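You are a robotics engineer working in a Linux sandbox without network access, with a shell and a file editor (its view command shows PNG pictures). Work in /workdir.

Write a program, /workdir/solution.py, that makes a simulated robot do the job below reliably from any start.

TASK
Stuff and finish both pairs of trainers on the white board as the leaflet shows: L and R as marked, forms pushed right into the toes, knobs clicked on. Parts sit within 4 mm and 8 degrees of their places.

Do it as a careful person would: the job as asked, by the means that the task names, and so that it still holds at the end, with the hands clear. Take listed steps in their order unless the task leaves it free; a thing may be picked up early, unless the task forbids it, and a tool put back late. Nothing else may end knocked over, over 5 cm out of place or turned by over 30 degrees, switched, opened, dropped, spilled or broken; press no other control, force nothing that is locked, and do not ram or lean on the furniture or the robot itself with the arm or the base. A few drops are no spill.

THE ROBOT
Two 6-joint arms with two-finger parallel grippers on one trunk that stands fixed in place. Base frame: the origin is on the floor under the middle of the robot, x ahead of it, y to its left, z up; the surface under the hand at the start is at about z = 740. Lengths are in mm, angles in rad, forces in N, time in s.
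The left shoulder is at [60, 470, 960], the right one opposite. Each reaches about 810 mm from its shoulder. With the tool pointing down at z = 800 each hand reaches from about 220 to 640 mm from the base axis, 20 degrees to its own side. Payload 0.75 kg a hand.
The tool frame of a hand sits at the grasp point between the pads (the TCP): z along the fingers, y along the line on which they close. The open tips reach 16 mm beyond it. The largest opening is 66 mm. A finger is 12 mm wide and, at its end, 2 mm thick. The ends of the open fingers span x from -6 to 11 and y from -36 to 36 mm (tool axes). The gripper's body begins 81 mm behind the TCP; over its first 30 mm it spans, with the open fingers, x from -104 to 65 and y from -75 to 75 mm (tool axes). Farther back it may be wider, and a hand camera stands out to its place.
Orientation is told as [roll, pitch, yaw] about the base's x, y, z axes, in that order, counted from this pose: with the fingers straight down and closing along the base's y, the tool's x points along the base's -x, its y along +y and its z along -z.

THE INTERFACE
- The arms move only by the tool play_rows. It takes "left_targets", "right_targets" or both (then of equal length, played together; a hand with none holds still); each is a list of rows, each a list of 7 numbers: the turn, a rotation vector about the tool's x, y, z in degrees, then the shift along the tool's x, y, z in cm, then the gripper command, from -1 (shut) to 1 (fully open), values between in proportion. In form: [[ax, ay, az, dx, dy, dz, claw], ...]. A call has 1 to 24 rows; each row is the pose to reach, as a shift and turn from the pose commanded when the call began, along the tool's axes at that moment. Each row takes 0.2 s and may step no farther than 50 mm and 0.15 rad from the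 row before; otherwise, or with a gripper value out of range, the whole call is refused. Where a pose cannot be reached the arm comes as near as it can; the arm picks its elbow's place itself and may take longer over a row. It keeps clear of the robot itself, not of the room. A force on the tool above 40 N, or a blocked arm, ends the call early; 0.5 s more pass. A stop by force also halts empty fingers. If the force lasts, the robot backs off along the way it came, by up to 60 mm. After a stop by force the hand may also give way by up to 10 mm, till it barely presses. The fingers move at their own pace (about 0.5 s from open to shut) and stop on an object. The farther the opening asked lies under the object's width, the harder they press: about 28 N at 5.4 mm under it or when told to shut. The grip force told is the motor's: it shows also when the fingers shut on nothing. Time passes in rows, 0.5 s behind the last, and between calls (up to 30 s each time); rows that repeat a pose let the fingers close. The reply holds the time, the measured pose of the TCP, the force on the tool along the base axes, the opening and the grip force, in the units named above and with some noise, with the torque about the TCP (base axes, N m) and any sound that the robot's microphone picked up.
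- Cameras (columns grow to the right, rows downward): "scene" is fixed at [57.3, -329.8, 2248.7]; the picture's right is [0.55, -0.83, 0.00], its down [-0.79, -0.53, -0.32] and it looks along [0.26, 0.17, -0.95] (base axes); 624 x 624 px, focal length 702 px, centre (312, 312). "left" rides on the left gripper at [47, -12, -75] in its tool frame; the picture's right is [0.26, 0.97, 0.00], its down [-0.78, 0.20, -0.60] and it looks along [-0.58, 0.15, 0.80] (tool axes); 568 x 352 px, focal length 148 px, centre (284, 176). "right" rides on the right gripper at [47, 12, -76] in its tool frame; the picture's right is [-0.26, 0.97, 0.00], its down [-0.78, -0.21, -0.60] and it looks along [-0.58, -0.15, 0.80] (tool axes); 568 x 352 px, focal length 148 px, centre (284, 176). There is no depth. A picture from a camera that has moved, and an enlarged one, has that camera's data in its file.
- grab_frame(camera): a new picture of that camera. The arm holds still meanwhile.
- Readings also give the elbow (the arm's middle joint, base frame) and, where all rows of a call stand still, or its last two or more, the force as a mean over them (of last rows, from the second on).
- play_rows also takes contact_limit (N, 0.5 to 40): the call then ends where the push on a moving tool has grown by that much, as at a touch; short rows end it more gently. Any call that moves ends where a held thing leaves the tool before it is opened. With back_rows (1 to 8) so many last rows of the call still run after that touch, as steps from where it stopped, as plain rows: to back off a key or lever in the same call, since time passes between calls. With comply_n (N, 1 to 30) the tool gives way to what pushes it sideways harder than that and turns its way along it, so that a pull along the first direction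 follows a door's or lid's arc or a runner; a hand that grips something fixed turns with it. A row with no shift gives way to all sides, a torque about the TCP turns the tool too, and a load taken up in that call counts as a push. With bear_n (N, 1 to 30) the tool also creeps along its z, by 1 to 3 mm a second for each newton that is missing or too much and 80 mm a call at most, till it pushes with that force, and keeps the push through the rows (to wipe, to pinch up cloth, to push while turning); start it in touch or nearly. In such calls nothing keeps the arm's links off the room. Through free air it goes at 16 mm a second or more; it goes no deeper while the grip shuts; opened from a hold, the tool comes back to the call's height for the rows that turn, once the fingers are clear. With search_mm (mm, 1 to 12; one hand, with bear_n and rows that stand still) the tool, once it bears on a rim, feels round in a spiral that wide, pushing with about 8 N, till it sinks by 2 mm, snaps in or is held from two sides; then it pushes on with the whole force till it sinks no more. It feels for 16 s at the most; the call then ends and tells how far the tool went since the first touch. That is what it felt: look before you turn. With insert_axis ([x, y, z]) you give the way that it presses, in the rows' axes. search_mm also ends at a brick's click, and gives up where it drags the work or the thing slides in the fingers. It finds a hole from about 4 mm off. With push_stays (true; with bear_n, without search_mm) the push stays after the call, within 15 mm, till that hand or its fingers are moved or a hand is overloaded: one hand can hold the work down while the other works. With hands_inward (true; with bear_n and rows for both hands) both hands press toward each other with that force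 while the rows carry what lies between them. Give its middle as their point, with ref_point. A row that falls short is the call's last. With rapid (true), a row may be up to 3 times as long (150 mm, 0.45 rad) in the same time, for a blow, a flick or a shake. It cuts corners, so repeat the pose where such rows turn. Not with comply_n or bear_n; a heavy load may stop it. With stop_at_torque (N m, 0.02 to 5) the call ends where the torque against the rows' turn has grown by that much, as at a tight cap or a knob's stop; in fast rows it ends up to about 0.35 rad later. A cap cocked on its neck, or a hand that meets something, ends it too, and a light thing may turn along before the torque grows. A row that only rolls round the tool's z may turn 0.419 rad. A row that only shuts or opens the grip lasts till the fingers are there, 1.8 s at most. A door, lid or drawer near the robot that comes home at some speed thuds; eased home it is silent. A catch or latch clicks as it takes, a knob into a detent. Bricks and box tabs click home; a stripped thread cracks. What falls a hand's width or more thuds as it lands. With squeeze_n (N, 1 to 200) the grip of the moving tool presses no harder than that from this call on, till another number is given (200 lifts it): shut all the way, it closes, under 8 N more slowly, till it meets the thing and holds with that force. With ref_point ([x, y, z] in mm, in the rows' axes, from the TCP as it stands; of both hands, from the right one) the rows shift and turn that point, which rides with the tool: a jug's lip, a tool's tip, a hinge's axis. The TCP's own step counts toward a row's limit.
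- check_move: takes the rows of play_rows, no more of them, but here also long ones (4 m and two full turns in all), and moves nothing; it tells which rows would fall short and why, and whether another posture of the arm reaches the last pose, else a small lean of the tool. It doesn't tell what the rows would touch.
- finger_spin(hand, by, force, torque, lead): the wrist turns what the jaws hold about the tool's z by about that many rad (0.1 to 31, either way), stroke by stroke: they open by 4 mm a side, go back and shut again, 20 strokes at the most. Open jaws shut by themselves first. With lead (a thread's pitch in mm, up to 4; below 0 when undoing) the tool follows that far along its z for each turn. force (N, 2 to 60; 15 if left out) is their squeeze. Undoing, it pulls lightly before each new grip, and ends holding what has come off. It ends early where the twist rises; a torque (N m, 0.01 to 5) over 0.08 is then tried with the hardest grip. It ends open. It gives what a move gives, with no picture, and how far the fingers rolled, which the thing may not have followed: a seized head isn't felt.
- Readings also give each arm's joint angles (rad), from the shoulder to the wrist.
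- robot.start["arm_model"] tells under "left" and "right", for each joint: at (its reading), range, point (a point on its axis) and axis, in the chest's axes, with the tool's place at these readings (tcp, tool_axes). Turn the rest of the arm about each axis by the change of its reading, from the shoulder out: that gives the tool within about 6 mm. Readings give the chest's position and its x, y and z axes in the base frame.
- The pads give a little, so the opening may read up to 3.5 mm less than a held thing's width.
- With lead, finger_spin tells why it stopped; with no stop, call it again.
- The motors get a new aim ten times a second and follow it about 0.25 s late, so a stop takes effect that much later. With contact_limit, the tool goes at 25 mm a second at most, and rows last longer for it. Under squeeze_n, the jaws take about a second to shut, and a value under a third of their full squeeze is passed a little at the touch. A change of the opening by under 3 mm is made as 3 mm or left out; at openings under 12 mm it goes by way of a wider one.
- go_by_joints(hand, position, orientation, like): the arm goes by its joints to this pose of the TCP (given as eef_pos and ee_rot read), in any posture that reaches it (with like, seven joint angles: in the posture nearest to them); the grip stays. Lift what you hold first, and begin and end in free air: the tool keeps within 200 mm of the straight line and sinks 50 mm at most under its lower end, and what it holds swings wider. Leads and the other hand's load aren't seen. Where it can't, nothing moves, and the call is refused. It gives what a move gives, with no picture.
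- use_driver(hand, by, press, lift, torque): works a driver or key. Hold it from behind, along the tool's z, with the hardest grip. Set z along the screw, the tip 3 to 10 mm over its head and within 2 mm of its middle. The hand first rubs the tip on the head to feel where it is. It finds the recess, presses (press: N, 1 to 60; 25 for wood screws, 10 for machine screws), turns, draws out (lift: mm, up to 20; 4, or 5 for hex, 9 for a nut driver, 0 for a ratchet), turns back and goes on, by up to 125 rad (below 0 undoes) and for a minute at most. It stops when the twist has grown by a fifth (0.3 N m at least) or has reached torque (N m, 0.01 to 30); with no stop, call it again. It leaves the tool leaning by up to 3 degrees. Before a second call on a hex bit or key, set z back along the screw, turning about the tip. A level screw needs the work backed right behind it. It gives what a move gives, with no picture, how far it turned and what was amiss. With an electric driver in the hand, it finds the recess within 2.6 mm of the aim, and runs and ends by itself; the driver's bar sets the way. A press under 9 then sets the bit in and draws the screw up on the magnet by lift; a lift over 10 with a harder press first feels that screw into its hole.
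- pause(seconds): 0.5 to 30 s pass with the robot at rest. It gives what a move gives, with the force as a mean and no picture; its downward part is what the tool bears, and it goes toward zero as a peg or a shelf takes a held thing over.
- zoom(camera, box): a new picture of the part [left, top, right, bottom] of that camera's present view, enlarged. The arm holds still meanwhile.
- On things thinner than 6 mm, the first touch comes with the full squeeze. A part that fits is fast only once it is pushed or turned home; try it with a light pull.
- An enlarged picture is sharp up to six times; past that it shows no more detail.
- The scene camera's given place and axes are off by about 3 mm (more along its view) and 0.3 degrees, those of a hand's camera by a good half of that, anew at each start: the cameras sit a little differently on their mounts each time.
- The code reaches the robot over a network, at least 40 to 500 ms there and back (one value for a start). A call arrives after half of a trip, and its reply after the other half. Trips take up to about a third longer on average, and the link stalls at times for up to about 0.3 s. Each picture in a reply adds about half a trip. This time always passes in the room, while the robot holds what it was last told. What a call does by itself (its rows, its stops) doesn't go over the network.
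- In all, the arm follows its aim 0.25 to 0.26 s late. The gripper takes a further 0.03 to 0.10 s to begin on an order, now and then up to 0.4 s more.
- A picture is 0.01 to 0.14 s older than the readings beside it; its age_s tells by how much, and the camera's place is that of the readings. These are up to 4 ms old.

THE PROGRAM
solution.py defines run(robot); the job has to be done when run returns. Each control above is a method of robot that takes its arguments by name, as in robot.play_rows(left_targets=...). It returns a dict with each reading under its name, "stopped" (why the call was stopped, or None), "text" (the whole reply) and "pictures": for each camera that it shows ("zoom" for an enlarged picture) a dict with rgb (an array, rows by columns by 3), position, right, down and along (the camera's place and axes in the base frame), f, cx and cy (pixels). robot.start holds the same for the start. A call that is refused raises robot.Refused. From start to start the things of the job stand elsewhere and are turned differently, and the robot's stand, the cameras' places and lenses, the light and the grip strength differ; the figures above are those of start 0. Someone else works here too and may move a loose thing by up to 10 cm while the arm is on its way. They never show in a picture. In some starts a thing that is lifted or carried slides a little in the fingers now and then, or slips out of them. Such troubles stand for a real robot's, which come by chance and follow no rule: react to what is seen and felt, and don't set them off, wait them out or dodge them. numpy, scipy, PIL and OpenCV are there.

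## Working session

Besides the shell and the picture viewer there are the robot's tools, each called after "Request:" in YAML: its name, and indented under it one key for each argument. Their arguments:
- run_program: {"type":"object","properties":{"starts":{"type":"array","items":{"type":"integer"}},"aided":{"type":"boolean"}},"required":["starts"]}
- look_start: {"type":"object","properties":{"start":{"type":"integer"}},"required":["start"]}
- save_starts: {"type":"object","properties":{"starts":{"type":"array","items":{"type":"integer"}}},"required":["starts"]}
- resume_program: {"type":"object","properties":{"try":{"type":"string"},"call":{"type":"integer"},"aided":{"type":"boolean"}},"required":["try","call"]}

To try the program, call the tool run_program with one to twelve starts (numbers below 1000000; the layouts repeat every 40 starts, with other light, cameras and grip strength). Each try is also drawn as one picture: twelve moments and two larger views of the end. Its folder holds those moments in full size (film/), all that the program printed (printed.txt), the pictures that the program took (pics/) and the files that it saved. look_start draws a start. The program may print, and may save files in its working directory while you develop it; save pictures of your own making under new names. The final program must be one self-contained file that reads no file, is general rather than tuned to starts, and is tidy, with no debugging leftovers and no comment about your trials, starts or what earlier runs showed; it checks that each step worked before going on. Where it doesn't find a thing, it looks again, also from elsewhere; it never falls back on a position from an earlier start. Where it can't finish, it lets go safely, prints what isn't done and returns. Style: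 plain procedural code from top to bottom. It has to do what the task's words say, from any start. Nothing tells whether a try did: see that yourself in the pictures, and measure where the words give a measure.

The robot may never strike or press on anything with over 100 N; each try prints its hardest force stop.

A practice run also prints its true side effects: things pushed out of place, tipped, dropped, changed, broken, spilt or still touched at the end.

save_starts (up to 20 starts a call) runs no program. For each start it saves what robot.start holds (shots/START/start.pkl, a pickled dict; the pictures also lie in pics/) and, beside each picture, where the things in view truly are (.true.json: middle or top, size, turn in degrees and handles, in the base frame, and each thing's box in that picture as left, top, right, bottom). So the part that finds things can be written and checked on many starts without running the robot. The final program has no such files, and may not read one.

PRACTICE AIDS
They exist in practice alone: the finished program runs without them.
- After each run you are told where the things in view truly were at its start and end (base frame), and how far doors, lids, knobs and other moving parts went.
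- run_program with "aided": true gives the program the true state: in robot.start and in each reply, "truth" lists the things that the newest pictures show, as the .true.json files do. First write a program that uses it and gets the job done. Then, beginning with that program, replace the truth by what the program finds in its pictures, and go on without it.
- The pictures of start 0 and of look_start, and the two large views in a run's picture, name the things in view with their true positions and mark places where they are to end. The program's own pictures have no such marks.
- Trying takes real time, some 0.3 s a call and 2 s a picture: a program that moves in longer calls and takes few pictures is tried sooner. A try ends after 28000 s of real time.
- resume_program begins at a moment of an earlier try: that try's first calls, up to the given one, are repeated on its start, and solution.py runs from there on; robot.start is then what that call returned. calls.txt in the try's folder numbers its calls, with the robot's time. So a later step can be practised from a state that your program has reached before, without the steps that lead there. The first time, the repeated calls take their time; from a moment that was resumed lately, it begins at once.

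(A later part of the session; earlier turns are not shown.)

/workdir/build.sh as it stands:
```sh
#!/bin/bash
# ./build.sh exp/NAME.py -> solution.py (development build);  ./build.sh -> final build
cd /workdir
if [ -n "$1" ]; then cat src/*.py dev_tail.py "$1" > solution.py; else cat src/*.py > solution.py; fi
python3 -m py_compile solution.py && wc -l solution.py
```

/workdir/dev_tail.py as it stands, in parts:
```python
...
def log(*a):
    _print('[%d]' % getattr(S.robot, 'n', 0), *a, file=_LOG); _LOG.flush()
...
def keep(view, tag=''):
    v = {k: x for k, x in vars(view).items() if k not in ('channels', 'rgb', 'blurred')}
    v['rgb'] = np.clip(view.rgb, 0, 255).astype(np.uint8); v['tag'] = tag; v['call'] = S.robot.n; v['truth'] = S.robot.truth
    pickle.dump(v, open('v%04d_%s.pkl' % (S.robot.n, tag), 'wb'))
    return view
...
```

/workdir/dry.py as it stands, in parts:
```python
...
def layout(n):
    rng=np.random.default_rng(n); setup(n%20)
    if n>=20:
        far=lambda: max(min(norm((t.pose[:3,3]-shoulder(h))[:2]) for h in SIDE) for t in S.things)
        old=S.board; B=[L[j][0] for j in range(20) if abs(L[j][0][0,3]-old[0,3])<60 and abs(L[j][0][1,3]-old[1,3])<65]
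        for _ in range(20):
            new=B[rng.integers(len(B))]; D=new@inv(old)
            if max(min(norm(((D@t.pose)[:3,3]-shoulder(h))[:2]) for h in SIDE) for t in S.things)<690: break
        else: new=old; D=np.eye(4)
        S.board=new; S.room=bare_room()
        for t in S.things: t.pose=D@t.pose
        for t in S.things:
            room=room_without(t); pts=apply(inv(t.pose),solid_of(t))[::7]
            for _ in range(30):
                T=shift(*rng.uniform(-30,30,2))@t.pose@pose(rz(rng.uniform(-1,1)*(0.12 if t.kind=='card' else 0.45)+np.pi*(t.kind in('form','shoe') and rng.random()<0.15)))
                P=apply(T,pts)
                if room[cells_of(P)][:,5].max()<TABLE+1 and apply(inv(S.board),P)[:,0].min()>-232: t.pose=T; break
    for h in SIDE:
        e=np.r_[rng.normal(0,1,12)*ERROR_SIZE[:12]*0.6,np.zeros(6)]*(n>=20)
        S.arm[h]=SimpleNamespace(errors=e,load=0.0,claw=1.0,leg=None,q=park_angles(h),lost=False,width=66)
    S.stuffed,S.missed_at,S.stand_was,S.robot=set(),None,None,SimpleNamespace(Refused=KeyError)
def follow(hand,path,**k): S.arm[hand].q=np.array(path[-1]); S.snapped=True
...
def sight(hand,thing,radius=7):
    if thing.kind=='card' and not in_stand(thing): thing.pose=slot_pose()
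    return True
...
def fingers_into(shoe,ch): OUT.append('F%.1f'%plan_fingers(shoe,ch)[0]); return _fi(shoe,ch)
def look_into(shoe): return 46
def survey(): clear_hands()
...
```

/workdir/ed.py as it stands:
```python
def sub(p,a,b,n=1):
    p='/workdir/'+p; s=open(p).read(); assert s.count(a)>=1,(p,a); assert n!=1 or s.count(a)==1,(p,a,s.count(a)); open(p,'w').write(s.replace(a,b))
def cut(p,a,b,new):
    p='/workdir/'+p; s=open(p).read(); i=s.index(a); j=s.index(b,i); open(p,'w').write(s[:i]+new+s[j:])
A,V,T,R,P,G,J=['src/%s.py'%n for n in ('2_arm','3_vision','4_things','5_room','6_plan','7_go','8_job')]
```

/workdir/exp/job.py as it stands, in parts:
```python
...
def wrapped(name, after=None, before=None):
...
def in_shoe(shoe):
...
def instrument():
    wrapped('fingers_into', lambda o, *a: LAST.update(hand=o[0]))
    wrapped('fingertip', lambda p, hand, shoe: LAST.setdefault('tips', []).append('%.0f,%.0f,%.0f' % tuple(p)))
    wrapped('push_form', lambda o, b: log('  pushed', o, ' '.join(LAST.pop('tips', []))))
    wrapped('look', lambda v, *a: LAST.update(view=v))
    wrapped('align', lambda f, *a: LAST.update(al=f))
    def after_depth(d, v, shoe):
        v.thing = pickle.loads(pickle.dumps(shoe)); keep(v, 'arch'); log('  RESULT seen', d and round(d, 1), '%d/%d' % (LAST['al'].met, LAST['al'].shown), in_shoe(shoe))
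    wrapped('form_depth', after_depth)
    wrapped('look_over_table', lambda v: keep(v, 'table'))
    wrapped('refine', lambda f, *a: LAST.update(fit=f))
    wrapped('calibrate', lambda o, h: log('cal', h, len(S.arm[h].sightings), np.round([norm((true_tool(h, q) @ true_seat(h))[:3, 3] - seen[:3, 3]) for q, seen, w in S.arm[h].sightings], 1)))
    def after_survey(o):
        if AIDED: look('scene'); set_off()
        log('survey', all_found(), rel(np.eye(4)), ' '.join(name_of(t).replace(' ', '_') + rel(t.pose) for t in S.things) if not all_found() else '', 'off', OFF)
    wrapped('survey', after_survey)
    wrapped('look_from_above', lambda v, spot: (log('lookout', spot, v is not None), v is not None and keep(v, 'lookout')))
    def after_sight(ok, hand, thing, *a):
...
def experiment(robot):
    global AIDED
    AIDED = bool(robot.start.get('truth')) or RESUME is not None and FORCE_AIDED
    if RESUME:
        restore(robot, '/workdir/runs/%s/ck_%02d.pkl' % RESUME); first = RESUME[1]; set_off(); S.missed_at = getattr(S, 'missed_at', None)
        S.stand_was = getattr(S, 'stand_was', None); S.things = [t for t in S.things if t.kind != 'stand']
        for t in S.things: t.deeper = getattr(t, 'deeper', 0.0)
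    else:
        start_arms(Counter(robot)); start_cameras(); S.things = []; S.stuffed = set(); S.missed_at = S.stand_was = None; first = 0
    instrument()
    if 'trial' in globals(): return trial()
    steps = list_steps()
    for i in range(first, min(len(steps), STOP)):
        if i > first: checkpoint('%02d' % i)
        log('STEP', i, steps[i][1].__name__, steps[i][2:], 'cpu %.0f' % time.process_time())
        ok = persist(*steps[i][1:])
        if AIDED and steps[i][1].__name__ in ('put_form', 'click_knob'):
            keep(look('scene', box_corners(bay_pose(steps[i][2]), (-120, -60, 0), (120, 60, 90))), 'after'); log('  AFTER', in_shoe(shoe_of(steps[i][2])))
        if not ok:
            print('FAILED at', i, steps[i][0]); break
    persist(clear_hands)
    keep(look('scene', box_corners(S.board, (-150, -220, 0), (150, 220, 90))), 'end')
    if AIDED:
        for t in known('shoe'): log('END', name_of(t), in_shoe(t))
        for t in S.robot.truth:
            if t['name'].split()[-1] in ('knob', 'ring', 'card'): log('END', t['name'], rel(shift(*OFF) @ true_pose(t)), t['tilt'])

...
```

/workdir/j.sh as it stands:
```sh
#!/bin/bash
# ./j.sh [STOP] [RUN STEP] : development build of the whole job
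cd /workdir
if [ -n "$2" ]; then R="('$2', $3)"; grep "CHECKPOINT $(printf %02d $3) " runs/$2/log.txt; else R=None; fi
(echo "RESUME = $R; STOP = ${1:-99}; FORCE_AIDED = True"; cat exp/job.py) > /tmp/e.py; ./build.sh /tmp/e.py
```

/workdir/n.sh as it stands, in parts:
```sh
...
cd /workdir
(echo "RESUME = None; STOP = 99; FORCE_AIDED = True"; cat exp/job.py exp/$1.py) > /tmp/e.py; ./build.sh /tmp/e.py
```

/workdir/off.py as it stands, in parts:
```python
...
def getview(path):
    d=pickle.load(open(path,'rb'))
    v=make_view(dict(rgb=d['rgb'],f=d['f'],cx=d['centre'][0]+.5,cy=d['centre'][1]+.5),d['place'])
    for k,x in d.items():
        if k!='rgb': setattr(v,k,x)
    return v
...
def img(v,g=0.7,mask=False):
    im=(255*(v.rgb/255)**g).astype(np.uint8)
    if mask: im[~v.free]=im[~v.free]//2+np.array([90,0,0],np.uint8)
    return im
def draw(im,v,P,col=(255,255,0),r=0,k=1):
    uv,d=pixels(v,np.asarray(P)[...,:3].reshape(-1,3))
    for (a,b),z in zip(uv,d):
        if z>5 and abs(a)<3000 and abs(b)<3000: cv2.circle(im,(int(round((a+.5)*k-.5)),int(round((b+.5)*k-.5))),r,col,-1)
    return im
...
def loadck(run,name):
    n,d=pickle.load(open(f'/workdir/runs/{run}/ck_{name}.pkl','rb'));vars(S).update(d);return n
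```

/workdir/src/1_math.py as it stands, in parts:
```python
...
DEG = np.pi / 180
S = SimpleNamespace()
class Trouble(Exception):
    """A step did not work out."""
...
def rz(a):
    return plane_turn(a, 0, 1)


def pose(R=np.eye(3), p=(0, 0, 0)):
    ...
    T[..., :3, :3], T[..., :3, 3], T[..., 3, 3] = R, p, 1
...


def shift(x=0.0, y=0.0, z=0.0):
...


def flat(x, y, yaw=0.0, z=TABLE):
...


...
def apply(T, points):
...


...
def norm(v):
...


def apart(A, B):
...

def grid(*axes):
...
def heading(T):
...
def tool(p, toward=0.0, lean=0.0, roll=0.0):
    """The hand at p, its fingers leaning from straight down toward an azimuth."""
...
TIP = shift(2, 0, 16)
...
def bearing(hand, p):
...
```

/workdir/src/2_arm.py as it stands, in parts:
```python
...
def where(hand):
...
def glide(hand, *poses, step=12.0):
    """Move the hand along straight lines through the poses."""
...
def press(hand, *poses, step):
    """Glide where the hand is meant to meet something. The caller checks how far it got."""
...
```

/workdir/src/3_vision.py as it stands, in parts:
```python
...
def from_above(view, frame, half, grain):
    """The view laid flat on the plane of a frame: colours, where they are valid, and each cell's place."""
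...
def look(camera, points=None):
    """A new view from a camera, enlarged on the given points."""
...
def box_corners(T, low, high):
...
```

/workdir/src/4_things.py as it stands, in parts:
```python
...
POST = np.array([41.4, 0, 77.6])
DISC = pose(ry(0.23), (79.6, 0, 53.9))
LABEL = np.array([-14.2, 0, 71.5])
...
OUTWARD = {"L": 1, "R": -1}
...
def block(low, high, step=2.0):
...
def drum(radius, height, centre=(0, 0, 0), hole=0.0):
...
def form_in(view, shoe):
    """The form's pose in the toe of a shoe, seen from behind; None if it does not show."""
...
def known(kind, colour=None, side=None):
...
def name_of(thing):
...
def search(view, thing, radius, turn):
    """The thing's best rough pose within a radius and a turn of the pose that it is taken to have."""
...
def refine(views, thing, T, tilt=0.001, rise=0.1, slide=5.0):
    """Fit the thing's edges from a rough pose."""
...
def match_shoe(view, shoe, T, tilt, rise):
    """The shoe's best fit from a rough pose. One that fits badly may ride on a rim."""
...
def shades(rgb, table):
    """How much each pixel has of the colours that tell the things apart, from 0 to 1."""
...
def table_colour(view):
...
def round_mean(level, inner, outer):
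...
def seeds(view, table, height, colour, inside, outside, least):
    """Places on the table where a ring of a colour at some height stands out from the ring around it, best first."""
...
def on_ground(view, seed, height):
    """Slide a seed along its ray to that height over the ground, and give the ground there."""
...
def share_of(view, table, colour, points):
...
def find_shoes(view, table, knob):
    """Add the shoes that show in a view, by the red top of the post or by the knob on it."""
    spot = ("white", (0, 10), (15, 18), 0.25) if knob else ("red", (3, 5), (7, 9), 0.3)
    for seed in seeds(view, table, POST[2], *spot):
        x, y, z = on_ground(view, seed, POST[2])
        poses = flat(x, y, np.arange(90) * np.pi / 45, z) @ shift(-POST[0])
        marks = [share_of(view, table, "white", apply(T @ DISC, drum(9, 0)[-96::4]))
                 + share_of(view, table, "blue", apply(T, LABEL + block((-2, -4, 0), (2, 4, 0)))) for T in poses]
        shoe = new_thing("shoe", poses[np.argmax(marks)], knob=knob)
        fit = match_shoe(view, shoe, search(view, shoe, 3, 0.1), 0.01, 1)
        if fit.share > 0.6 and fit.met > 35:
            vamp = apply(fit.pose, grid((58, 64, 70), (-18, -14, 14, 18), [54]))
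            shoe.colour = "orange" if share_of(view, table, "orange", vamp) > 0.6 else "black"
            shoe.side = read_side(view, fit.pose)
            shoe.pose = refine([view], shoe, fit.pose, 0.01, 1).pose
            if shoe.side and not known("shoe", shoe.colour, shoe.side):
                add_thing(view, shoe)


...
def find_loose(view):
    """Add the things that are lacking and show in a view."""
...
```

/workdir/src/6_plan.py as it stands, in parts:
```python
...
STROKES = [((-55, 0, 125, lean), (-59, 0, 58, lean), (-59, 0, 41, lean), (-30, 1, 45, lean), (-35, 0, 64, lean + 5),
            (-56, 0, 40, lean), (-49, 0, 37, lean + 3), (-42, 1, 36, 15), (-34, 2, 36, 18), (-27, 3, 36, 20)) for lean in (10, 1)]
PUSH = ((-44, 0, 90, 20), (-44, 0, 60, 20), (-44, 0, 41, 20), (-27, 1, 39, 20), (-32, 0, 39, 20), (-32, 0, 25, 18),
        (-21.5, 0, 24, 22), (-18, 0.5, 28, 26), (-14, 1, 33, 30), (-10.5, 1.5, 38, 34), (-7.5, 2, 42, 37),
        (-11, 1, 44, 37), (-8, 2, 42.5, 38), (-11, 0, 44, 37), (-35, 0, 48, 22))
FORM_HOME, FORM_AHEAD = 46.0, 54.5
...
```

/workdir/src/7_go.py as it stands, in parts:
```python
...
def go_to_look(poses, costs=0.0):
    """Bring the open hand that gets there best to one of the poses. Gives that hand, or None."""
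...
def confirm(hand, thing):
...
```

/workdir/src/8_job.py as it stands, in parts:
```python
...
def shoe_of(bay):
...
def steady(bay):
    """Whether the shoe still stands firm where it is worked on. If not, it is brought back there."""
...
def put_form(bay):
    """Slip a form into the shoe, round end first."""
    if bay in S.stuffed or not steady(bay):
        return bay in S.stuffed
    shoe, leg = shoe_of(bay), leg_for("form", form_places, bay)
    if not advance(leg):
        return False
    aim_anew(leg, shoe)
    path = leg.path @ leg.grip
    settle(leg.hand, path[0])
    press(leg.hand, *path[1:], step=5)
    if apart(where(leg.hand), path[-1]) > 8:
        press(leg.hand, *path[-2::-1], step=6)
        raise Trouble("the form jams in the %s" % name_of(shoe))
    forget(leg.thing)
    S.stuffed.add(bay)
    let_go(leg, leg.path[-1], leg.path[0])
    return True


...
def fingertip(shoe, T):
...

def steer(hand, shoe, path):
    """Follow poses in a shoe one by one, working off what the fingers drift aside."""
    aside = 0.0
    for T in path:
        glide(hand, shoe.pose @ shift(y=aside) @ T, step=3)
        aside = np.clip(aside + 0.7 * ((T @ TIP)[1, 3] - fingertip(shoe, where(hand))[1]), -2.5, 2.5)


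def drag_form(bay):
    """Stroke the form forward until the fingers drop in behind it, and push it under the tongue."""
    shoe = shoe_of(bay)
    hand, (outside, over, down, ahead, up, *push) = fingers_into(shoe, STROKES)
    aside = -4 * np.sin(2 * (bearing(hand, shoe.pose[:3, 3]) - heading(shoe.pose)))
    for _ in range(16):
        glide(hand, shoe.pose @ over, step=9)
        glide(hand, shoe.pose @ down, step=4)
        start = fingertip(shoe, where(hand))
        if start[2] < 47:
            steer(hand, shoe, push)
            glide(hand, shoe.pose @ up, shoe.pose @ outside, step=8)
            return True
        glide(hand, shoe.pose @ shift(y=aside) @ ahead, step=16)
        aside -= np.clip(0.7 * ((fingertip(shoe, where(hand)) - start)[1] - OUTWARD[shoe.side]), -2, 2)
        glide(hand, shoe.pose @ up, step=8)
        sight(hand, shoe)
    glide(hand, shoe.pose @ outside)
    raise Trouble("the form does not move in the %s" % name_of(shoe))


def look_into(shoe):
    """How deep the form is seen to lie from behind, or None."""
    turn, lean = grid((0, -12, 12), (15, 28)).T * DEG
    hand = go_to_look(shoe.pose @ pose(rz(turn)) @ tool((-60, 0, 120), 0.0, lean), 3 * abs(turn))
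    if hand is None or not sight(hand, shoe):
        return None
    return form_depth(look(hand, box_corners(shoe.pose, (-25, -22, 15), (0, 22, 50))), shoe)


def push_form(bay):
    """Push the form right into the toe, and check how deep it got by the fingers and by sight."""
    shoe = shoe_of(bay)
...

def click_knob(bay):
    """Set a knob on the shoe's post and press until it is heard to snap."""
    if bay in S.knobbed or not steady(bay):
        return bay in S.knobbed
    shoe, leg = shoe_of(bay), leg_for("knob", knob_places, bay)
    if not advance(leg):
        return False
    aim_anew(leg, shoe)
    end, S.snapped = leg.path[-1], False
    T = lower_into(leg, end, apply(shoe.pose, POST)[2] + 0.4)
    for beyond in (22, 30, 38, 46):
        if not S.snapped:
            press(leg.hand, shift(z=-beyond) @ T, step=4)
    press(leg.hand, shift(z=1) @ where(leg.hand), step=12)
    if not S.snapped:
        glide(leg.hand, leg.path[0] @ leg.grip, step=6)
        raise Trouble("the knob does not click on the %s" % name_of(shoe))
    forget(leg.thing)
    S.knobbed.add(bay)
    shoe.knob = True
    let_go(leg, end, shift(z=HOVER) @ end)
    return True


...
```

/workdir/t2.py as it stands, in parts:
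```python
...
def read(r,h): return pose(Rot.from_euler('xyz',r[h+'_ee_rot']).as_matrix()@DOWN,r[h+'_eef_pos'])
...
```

```bash
cd /workdir; python3 - <<'E'
exec(open('/workdir/ed.py').read())
sub(J,'''    if apart(where(leg.hand), path[-1]) > 8:
        press(leg.hand, *path[-2::-1], step=6)
        raise Trouble("the form jams in the %s" % name_of(shoe))''','''    if apart(where(leg.hand), path[-1]) > 8 or S.arm[leg.hand].width < 40:
        press(leg.hand, *path[-2::-1], step=6)
        raise Trouble("the form does not go into the %s" % name_of(shoe))''')
cut(J,'def steer(hand, shoe, path):','def click_knob','''def steer(hand, shoe, path):
    """Follow poses in a shoe one by one, working off what the fingers drift aside."""
    aside = 0.0
    for T in path:
        press(hand, shoe.pose @ shift(y=aside) @ T, step=3)
        aside = np.clip(aside + 0.7 * ((T @ TIP)[1, 3] - fingertip(shoe, where(hand))[1]), -2.5, 2.5)


def drag_form(bay):
    """Stroke the form forward until the fingers drop in behind it, and push it under the tongue."""
    if not steady(bay):
        return False
    shoe = shoe_of(bay)
    hand, (outside, over, down, ahead, up, *push) = fingers_into(shoe, STROKES)
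    aside = -4 * np.sin(2 * (bearing(hand, shoe.pose[:3, 3]) - heading(shoe.pose)))
    for _ in range(16):
        glide(hand, shoe.pose @ over, step=9)
        press(hand, shoe.pose @ down, step=4)
        start = fingertip(shoe, where(hand))
        if start[2] < 47:
            steer(hand, shoe, push)
            glide(hand, shoe.pose @ up, shoe.pose @ outside, step=8)
            return True
        press(hand, shoe.pose @ shift(y=aside) @ ahead, step=16)
        aside -= np.clip(0.7 * ((fingertip(shoe, where(hand)) - start)[1] - OUTWARD[shoe.side]), -2, 2)
        glide(hand, shoe.pose @ up, step=8)
        sight(hand, shoe)
    glide(hand, shoe.pose @ outside)
    raise Trouble("the form does not move in the %s" % name_of(shoe))


def look_into(shoe):
    """The form's pose in the shoe as it is seen from behind, or None."""
    for aside in (0, 12 * DEG):
        turn, lean = grid((0, -12, 12), (15, 28)).T * DEG
        hand = go_to_look(shoe.pose @ pose(rz(turn)) @ tool((-60, 0, 120), 0.0, lean), 3 * abs(abs(turn) - aside))
        if hand is not None and sight(hand, shoe):
            form = form_in(look(hand, box_corners(shoe.pose, (-25, -22, 15), (0, 22, 50))), shoe)
            if form is not None:
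                return form
    return None


def push_form(bay):
    """Push the form right into the toe, and check how deep it got by the fingers and by sight."""
    if not steady(bay):
        return False
    shoe = shoe_of(bay)
    hand, path = fingers_into(shoe, [PUSH])
    press(hand, *shoe.pose @ path[1:3], step=6)
    if fingertip(shoe, where(hand))[2] > 47:
        glide(hand, shoe.pose @ path[0])
        drag_form(bay)
        return False
    press(hand, shoe.pose @ path[3], step=4)
    sight(hand, shoe)
    press(hand, *shoe.pose @ path[4:6], step=3)
    if fingertip(shoe, where(hand))[2] < 33:
        path[12] = shift(shoe.deeper) @ path[12]
        steer(hand, shoe, path[6:13])
    deepest = where(hand)
    press(hand, *shoe.pose @ path[[13, 14]], step=6)
    glide(hand, shoe.pose @ path[0], step=9)
    confirm(hand, shoe)
    felt, form = fingertip(shoe, deepest)[0] + FORM_AHEAD, look_into(shoe)
    short = FORM_HOME - (felt if form is None else min(form[0, 3], felt + 6))
    shoe.deeper = np.clip(shoe.deeper + min(short, 2.5), 0, 6)
    return short < 2


''')
p='exp/job.py'
cut(p,"    def after_depth(d, v, shoe):","    wrapped('look_over_table'","""    def after_depth(d, v, shoe):
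        v.thing = pickle.loads(pickle.dumps(shoe)); keep(v, 'arch'); log('  RESULT seen', d is not None and '%.1f,%.1f,%.1f' % (*d[:2, 3], heading(d) / DEG), in_shoe(shoe))
    wrapped('form_in', after_depth)
""")
sub(p,"S.stand_was = getattr(S, 'stand_was', None);","S.stand_was = getattr(S, 'stand_was', None); S.knobbed = getattr(S, 'knobbed', {b for b in range(4) if shoe_of(b).knob}); S.stands = getattr(S, 'stands', {b: shoe_of(b).pose for b in range(4)});")
sub(p,"S.stuffed = set(); S.missed_at","S.stuffed = set(); S.knobbed = set(); S.stands = {}; S.missed_at")
sub('dry.py',"S.stuffed,S.missed_at","S.knobbed,S.stands=set(),{}; S.stuffed,S.missed_at")
sub('dry.py',"def look_into(shoe): return 46","def look_into(shoe): return shift(46)")
E
cat > t87.py <<'E'
exec(open('/workdir/off.py').read())
for run in ('066_start41','066_start46','066_start52','066_start57'):
    loadck(run,'41'); S.knobbed={0,1,2,3}
    v=getview(sorted(glob.glob('runs/%s/v*_end.pkl'%run))[-1])
    old={name_of(t):t.pose for t in known('shoe')}
    S.things=[t for t in S.things if t.kind!='shoe']
    v2=v; import time; t0=time.time(); find_loose(v)
    print(run,v.f,[(name_of(t),t.knob,(t.pose-old[name_of(t)])[:3,3].round(1)) for t in known('shoe')],len(S.things),time.time()-t0)
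E
python3 t87.py; python3 dry.py 0 | cut -c1-300
```

```text
066_start41 2041.4 [('black L shoe', True, array([-0.2, -0.5,  0.1])), ('black R shoe', True, array([ 0.1,  0.4, -0. ])), ('orange L shoe', True, array([-0.1, -0.4, -0. ])), ('orange R shoe', True, array([-0.2, -0.1,  0. ]))] 7 1.3118617534637451
066_start46 1446.0 [('black L shoe', True, array([ 1.3,  1.3, -2.7])), ('black R shoe', True, array([-0.1,  0.4, -0.1])), ('orange L shoe', True, array([-0.1, -0.5, -0. ])), ('orange R shoe', True, array([ 0.1,  0.2, -0.1]))] 7 1.215498447418213
066_start52 1449.9 [('black L shoe', True, array([ 1.2, -0.7, -2.6])), ('black R shoe', True, array([-0.3,  0.2, -0.1])), ('orange L shoe', True, array([-0.2, -0.4,  0. ])), ('orange R shoe', True, array([-0.3, -0.3,  0. ]))] 7 1.2304291725158691
066_start57 2086.6 [('black R shoe', True, array([-0.3,  0.6,  0.3])), ('orange L shoe', True, array([-0.2, -0.6, -0.1]))] 5 1.218252420425415
0 [487. -28.] OK 20s sR7 sL3 sL4 sR3 fL3 F0.0 F0.0 fL5 F0.0 F0.0 fR3 F0.0 F0.0 fR3 F0.0 F0.2 kL3 kL3 kR3 kR4 rL4 rR6 cR3
```

```bash
cd /workdir; cat > t87.py <<'E'
exec(open('/workdir/off.py').read())
for run in sorted(glob.glob('runs/066_*')):
    run=run[5:]; loadck(run,'41'); S.knobbed={0,1,2,3}
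    v=getview(sorted(glob.glob('runs/%s/v*_end.pkl'%run))[-1]); table=table_colour(v); out=[]
    ss=seeds(v, table, POST[2], "white", (0, 10), (15, 18), 0.1)
    rgb, valid, points = from_above(v, S.board @ shift(30, 0, POST[2]), (270, 620), 1.0)
    level = shades(rgb, table)['white'] * valid
    score = round_mean(level, 0,10) - round_mean(level, 15,18)
    for t in known('shoe'):
        p=apply(t.pose,POST); d=[norm((s-p)[:2]) for s in ss]; k=int(np.argmin(d)); i=np.unravel_index(norm(points-ss[k]).argmin(),score.shape)
        out.append('#%d d%.0f s%.2f'%(k,d[k],score[i]))
    S.things=[t for t in S.things if t.kind!='shoe']; find_loose(v)
    print(run,out,len(known('shoe')))
E
python3 t87.py
```

```text
066_start41 ['#1 d2 s0.60', '#0 d2 s0.60', '#2 d2 s0.59', '#3 d2 s0.59'] 4
066_start42 ['#1 d3 s0.55', '#3 d2 s0.53', '#2 d3 s0.54', '#0 d4 s0.55'] 4
066_start43 ['#1 d6 s0.46', '#2 d6 s0.41', '#0 d5 s0.49', '#3 d7 s0.37'] 2
066_start45 ['#1 d9 s0.49', '#2 d10 s0.48', '#0 d7 s0.51', '#9 d37 s0.29'] 3
066_start46 ['#1 d3 s0.53', '#0 d5 s0.53', '#2 d3 s0.51', '#3 d3 s0.50'] 4
066_start50 ['#2 d2 s0.57', '#0 d3 s0.58', '#1 d2 s0.57', '#3 d2 s0.56'] 4
066_start52 ['#1 d2 s0.55', '#0 d2 s0.57', '#2 d2 s0.53', '#3 d3 s0.51'] 4
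066_start53 ['#0 d4 s0.54', '#1 d3 s0.52', '#2 d3 s0.51', '#3 d4 s0.51'] 4
066_start54 ['#1 d2 s0.53', '#3 d2 s0.51', '#0 d2 s0.54', '#2 d2 s0.53'] 4
066_start56 ['#1 d2 s0.53', '#0 d2 s0.54', '#3 d0 s0.50', '#2 d2 s0.51'] 4
066_start57 ['#0 d11 s0.49', '#1 d9 s0.49', '#11 d37 s0.26', '#2 d12 s0.48'] 2
066_start58 ['#4 d9 s0.34', '#2 d8 s0.44', '#1 d7 s0.45', '#0 d6 s0.47'] 4
```

```bash
cd /workdir; python3 - <<'E'
exec(open('/workdir/ed.py').read())
sub(T,"fit = match_shoe(view, shoe, search(view, shoe, 3, 0.1), 0.01, 1)","fit = match_shoe(view, shoe, search(view, shoe, *((12, 0.25) if knob else (3, 0.1))), 0.01, 1)")
E
python3 t87.py | awk '{print $1,$NF}' | tr '\n' ' '; ./j.sh 26
```

```text
066_start41 4 066_start42 4 066_start43 2 066_start45 3 066_start46 4 066_start50 4 066_start52 4 066_start53 4 066_start54 4 066_start56 4 066_start57 2 066_start58 4 2240 solution.py
```

```bash
cd /workdir; cat > t97.py <<'E'
exec(open('/workdir/off.py').read())
ims=[]
for run in ('066_start43','066_start57'):
    loadck(run,'41'); v=getview(sorted(glob.glob('runs/%s/v*_end.pkl'%run))[-1]); table=table_colour(v); print(table)
    im=img(v); draw(im,v,seeds(v, table, POST[2], "white", (0, 10), (15, 18), 0.25),(255,0,255),3); ims.append(im)
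    for seed in seeds(v, table, POST[2], "white", (0, 10), (15, 18), 0.25)[:5]:
        x, y, z = on_ground(v, seed, POST[2])
        poses = flat(x, y, np.arange(90) * np.pi / 45, z) @ shift(-POST[0])
        marks = [share_of(v, table, "white", apply(T @ DISC, drum(9, 0)[-96::4]))
                 + share_of(v, table, "blue", apply(T, LABEL + block((-2, -4, 0), (2, 4, 0)))) for T in poses]
        print(seed,heading(poses[np.argmax(marks)])/DEG,max(marks),marks[0])
cv2.imwrite('w/a.png',np.hstack(ims)[...,::-1])
E
python3 t97.py
```

```text
[116. 120. 116.]
[635.77 117.12 817.6 ] -3.999999999999969 1.6424654 1.4394146
[637.18  17.12 817.6 ] 0.0 1.62796 1.62796
[636.6  -84.88 817.6 ] 0.0 1.3262486 1.3262486
[ 640.01 -184.87  817.6 ] 0.0 1.4119409 1.4119409
[ 446.75 -120.66  817.6 ] 80.0 0.43652013 0.16893159
[102. 109. 109.]
[588.69  97.14 817.6 ] 4.0 1.4011343 1.2548397
[588.1  199.14 817.6 ] 0.0 1.641526 1.641526
[588.28  -4.86 817.6 ] -3.999999999999969 1.5627191 1.2032933
[616.81 126.03 817.6 ] -80.00000000000003 0.92412794 0.20014597
[ 777.61 -172.62  817.6 ] 4.0 0.6078246 0.60660857
```

View /workdir/w/a.png

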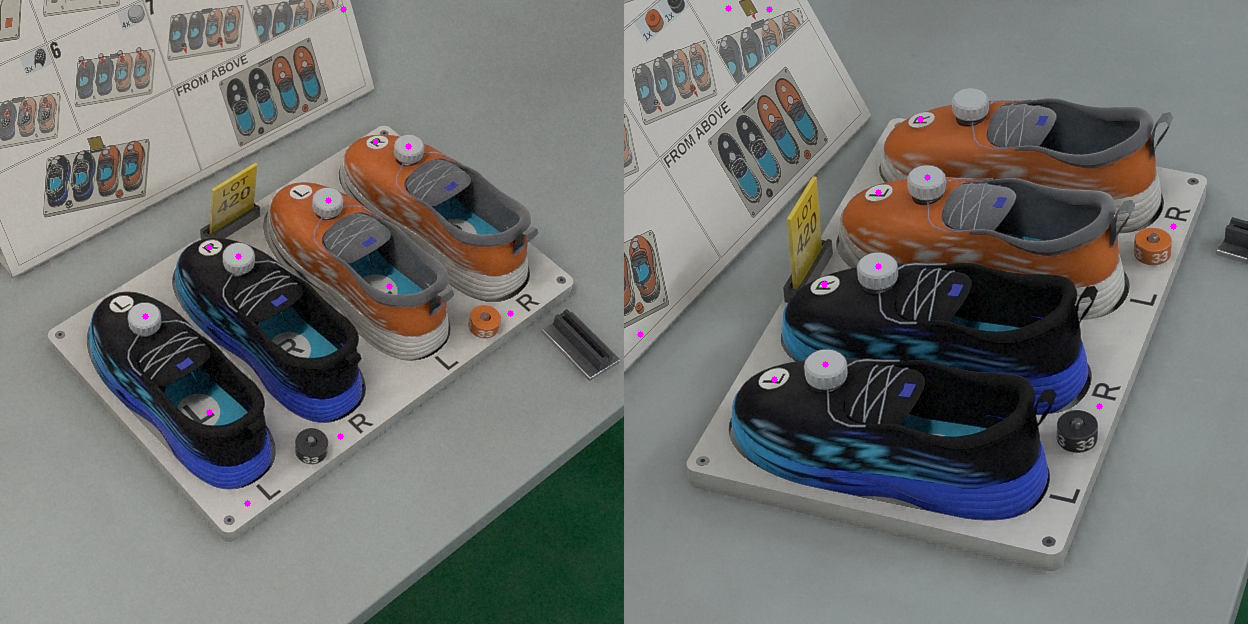

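```bash
cd /workdir; cat > t98.py <<'E'
exec(open('/workdir/off.py').read())
for run in sorted(glob.glob('runs/066_*')):
    run=run[5:]; loadck(run,'41'); S.knobbed={0,1,2,3}
    v=getview(sorted(glob.glob('runs/%s/v*_end.pkl'%run))[-1])
    print(run,[round(refine([v],t,t.pose).share,2) for t in known('shoe')],[round(refine([v],t,shift(12,9)@t.pose).share,2) for t in known('shoe')],[round(refine([v],t,shift(30,20)@t.pose).share,2) for t in known('shoe')])
E
python3 t98.py | sed 's/np.float64//g'
```

```text
066_start41 [(0.78), (0.79), (0.86), (0.86)] [(0.1), (0.11), (0.14), (0.15)] [(0.14), (0.09), (0.18), (0.11)]
066_start42 [(0.88), (0.86), (0.86), (0.83)] [(0.14), (0.19), (0.18), (0.14)] [(0.12), (0.09), (0.17), (0.1)]
066_start43 [(0.81), (0.83), (0.81), (0.79)] [(0.2), (0.23), (0.16), (0.24)] [(0.14), (0.19), (0.18), (0.13)]
066_start45 [(0.83), (0.85), (0.82), (0.8)] [(0.18), (0.18), (0.12), (0.18)] [(0.08), (0.11), (0.06), (0.09)]
066_start46 [(0.86), (0.83), (0.9), (0.84)] [(0.13), (0.1), (0.2), (0.15)] [(0.13), (0.13), (0.14), (0.14)]
066_start50 [(0.82), (0.82), (0.79), (0.87)] [(0.13), (0.11), (0.15), (0.16)] [(0.1), (0.05), (0.15), (0.13)]
066_start52 [(0.82), (0.77), (0.77), (0.84)] [(0.14), (0.14), (0.15), (0.15)] [(0.09), (0.08), (0.13), (0.1)]
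066_start53 [(0.75), (0.8), (0.84), (0.77)] [(0.1), (0.14), (0.16), (0.14)] [(0.12), (0.14), (0.09), (0.11)]
066_start54 [(0.85), (0.86), (0.82), (0.84)] [(0.12), (0.18), (0.1), (0.14)] [(0.1), (0.16), (0.11), (0.08)]
066_start56 [(0.89), (0.87), (0.85), (0.85)] [(0.18), (0.12), (0.12), (0.2)] [(0.12), (0.11), (0.16), (0.09)]
066_start57 [(0.85), (0.86), (0.78), (0.82)] [(0.14), (0.09), (0.23), (0.16)] [(0.17), (0.1), (0.22), (0.08)]
066_start58 [(0.87), (0.85), (0.85), (0.87)] [(0.22), (0.2), (0.28), (0.2)] [(0.06), (0.14), (0.14), (0.15)]
```

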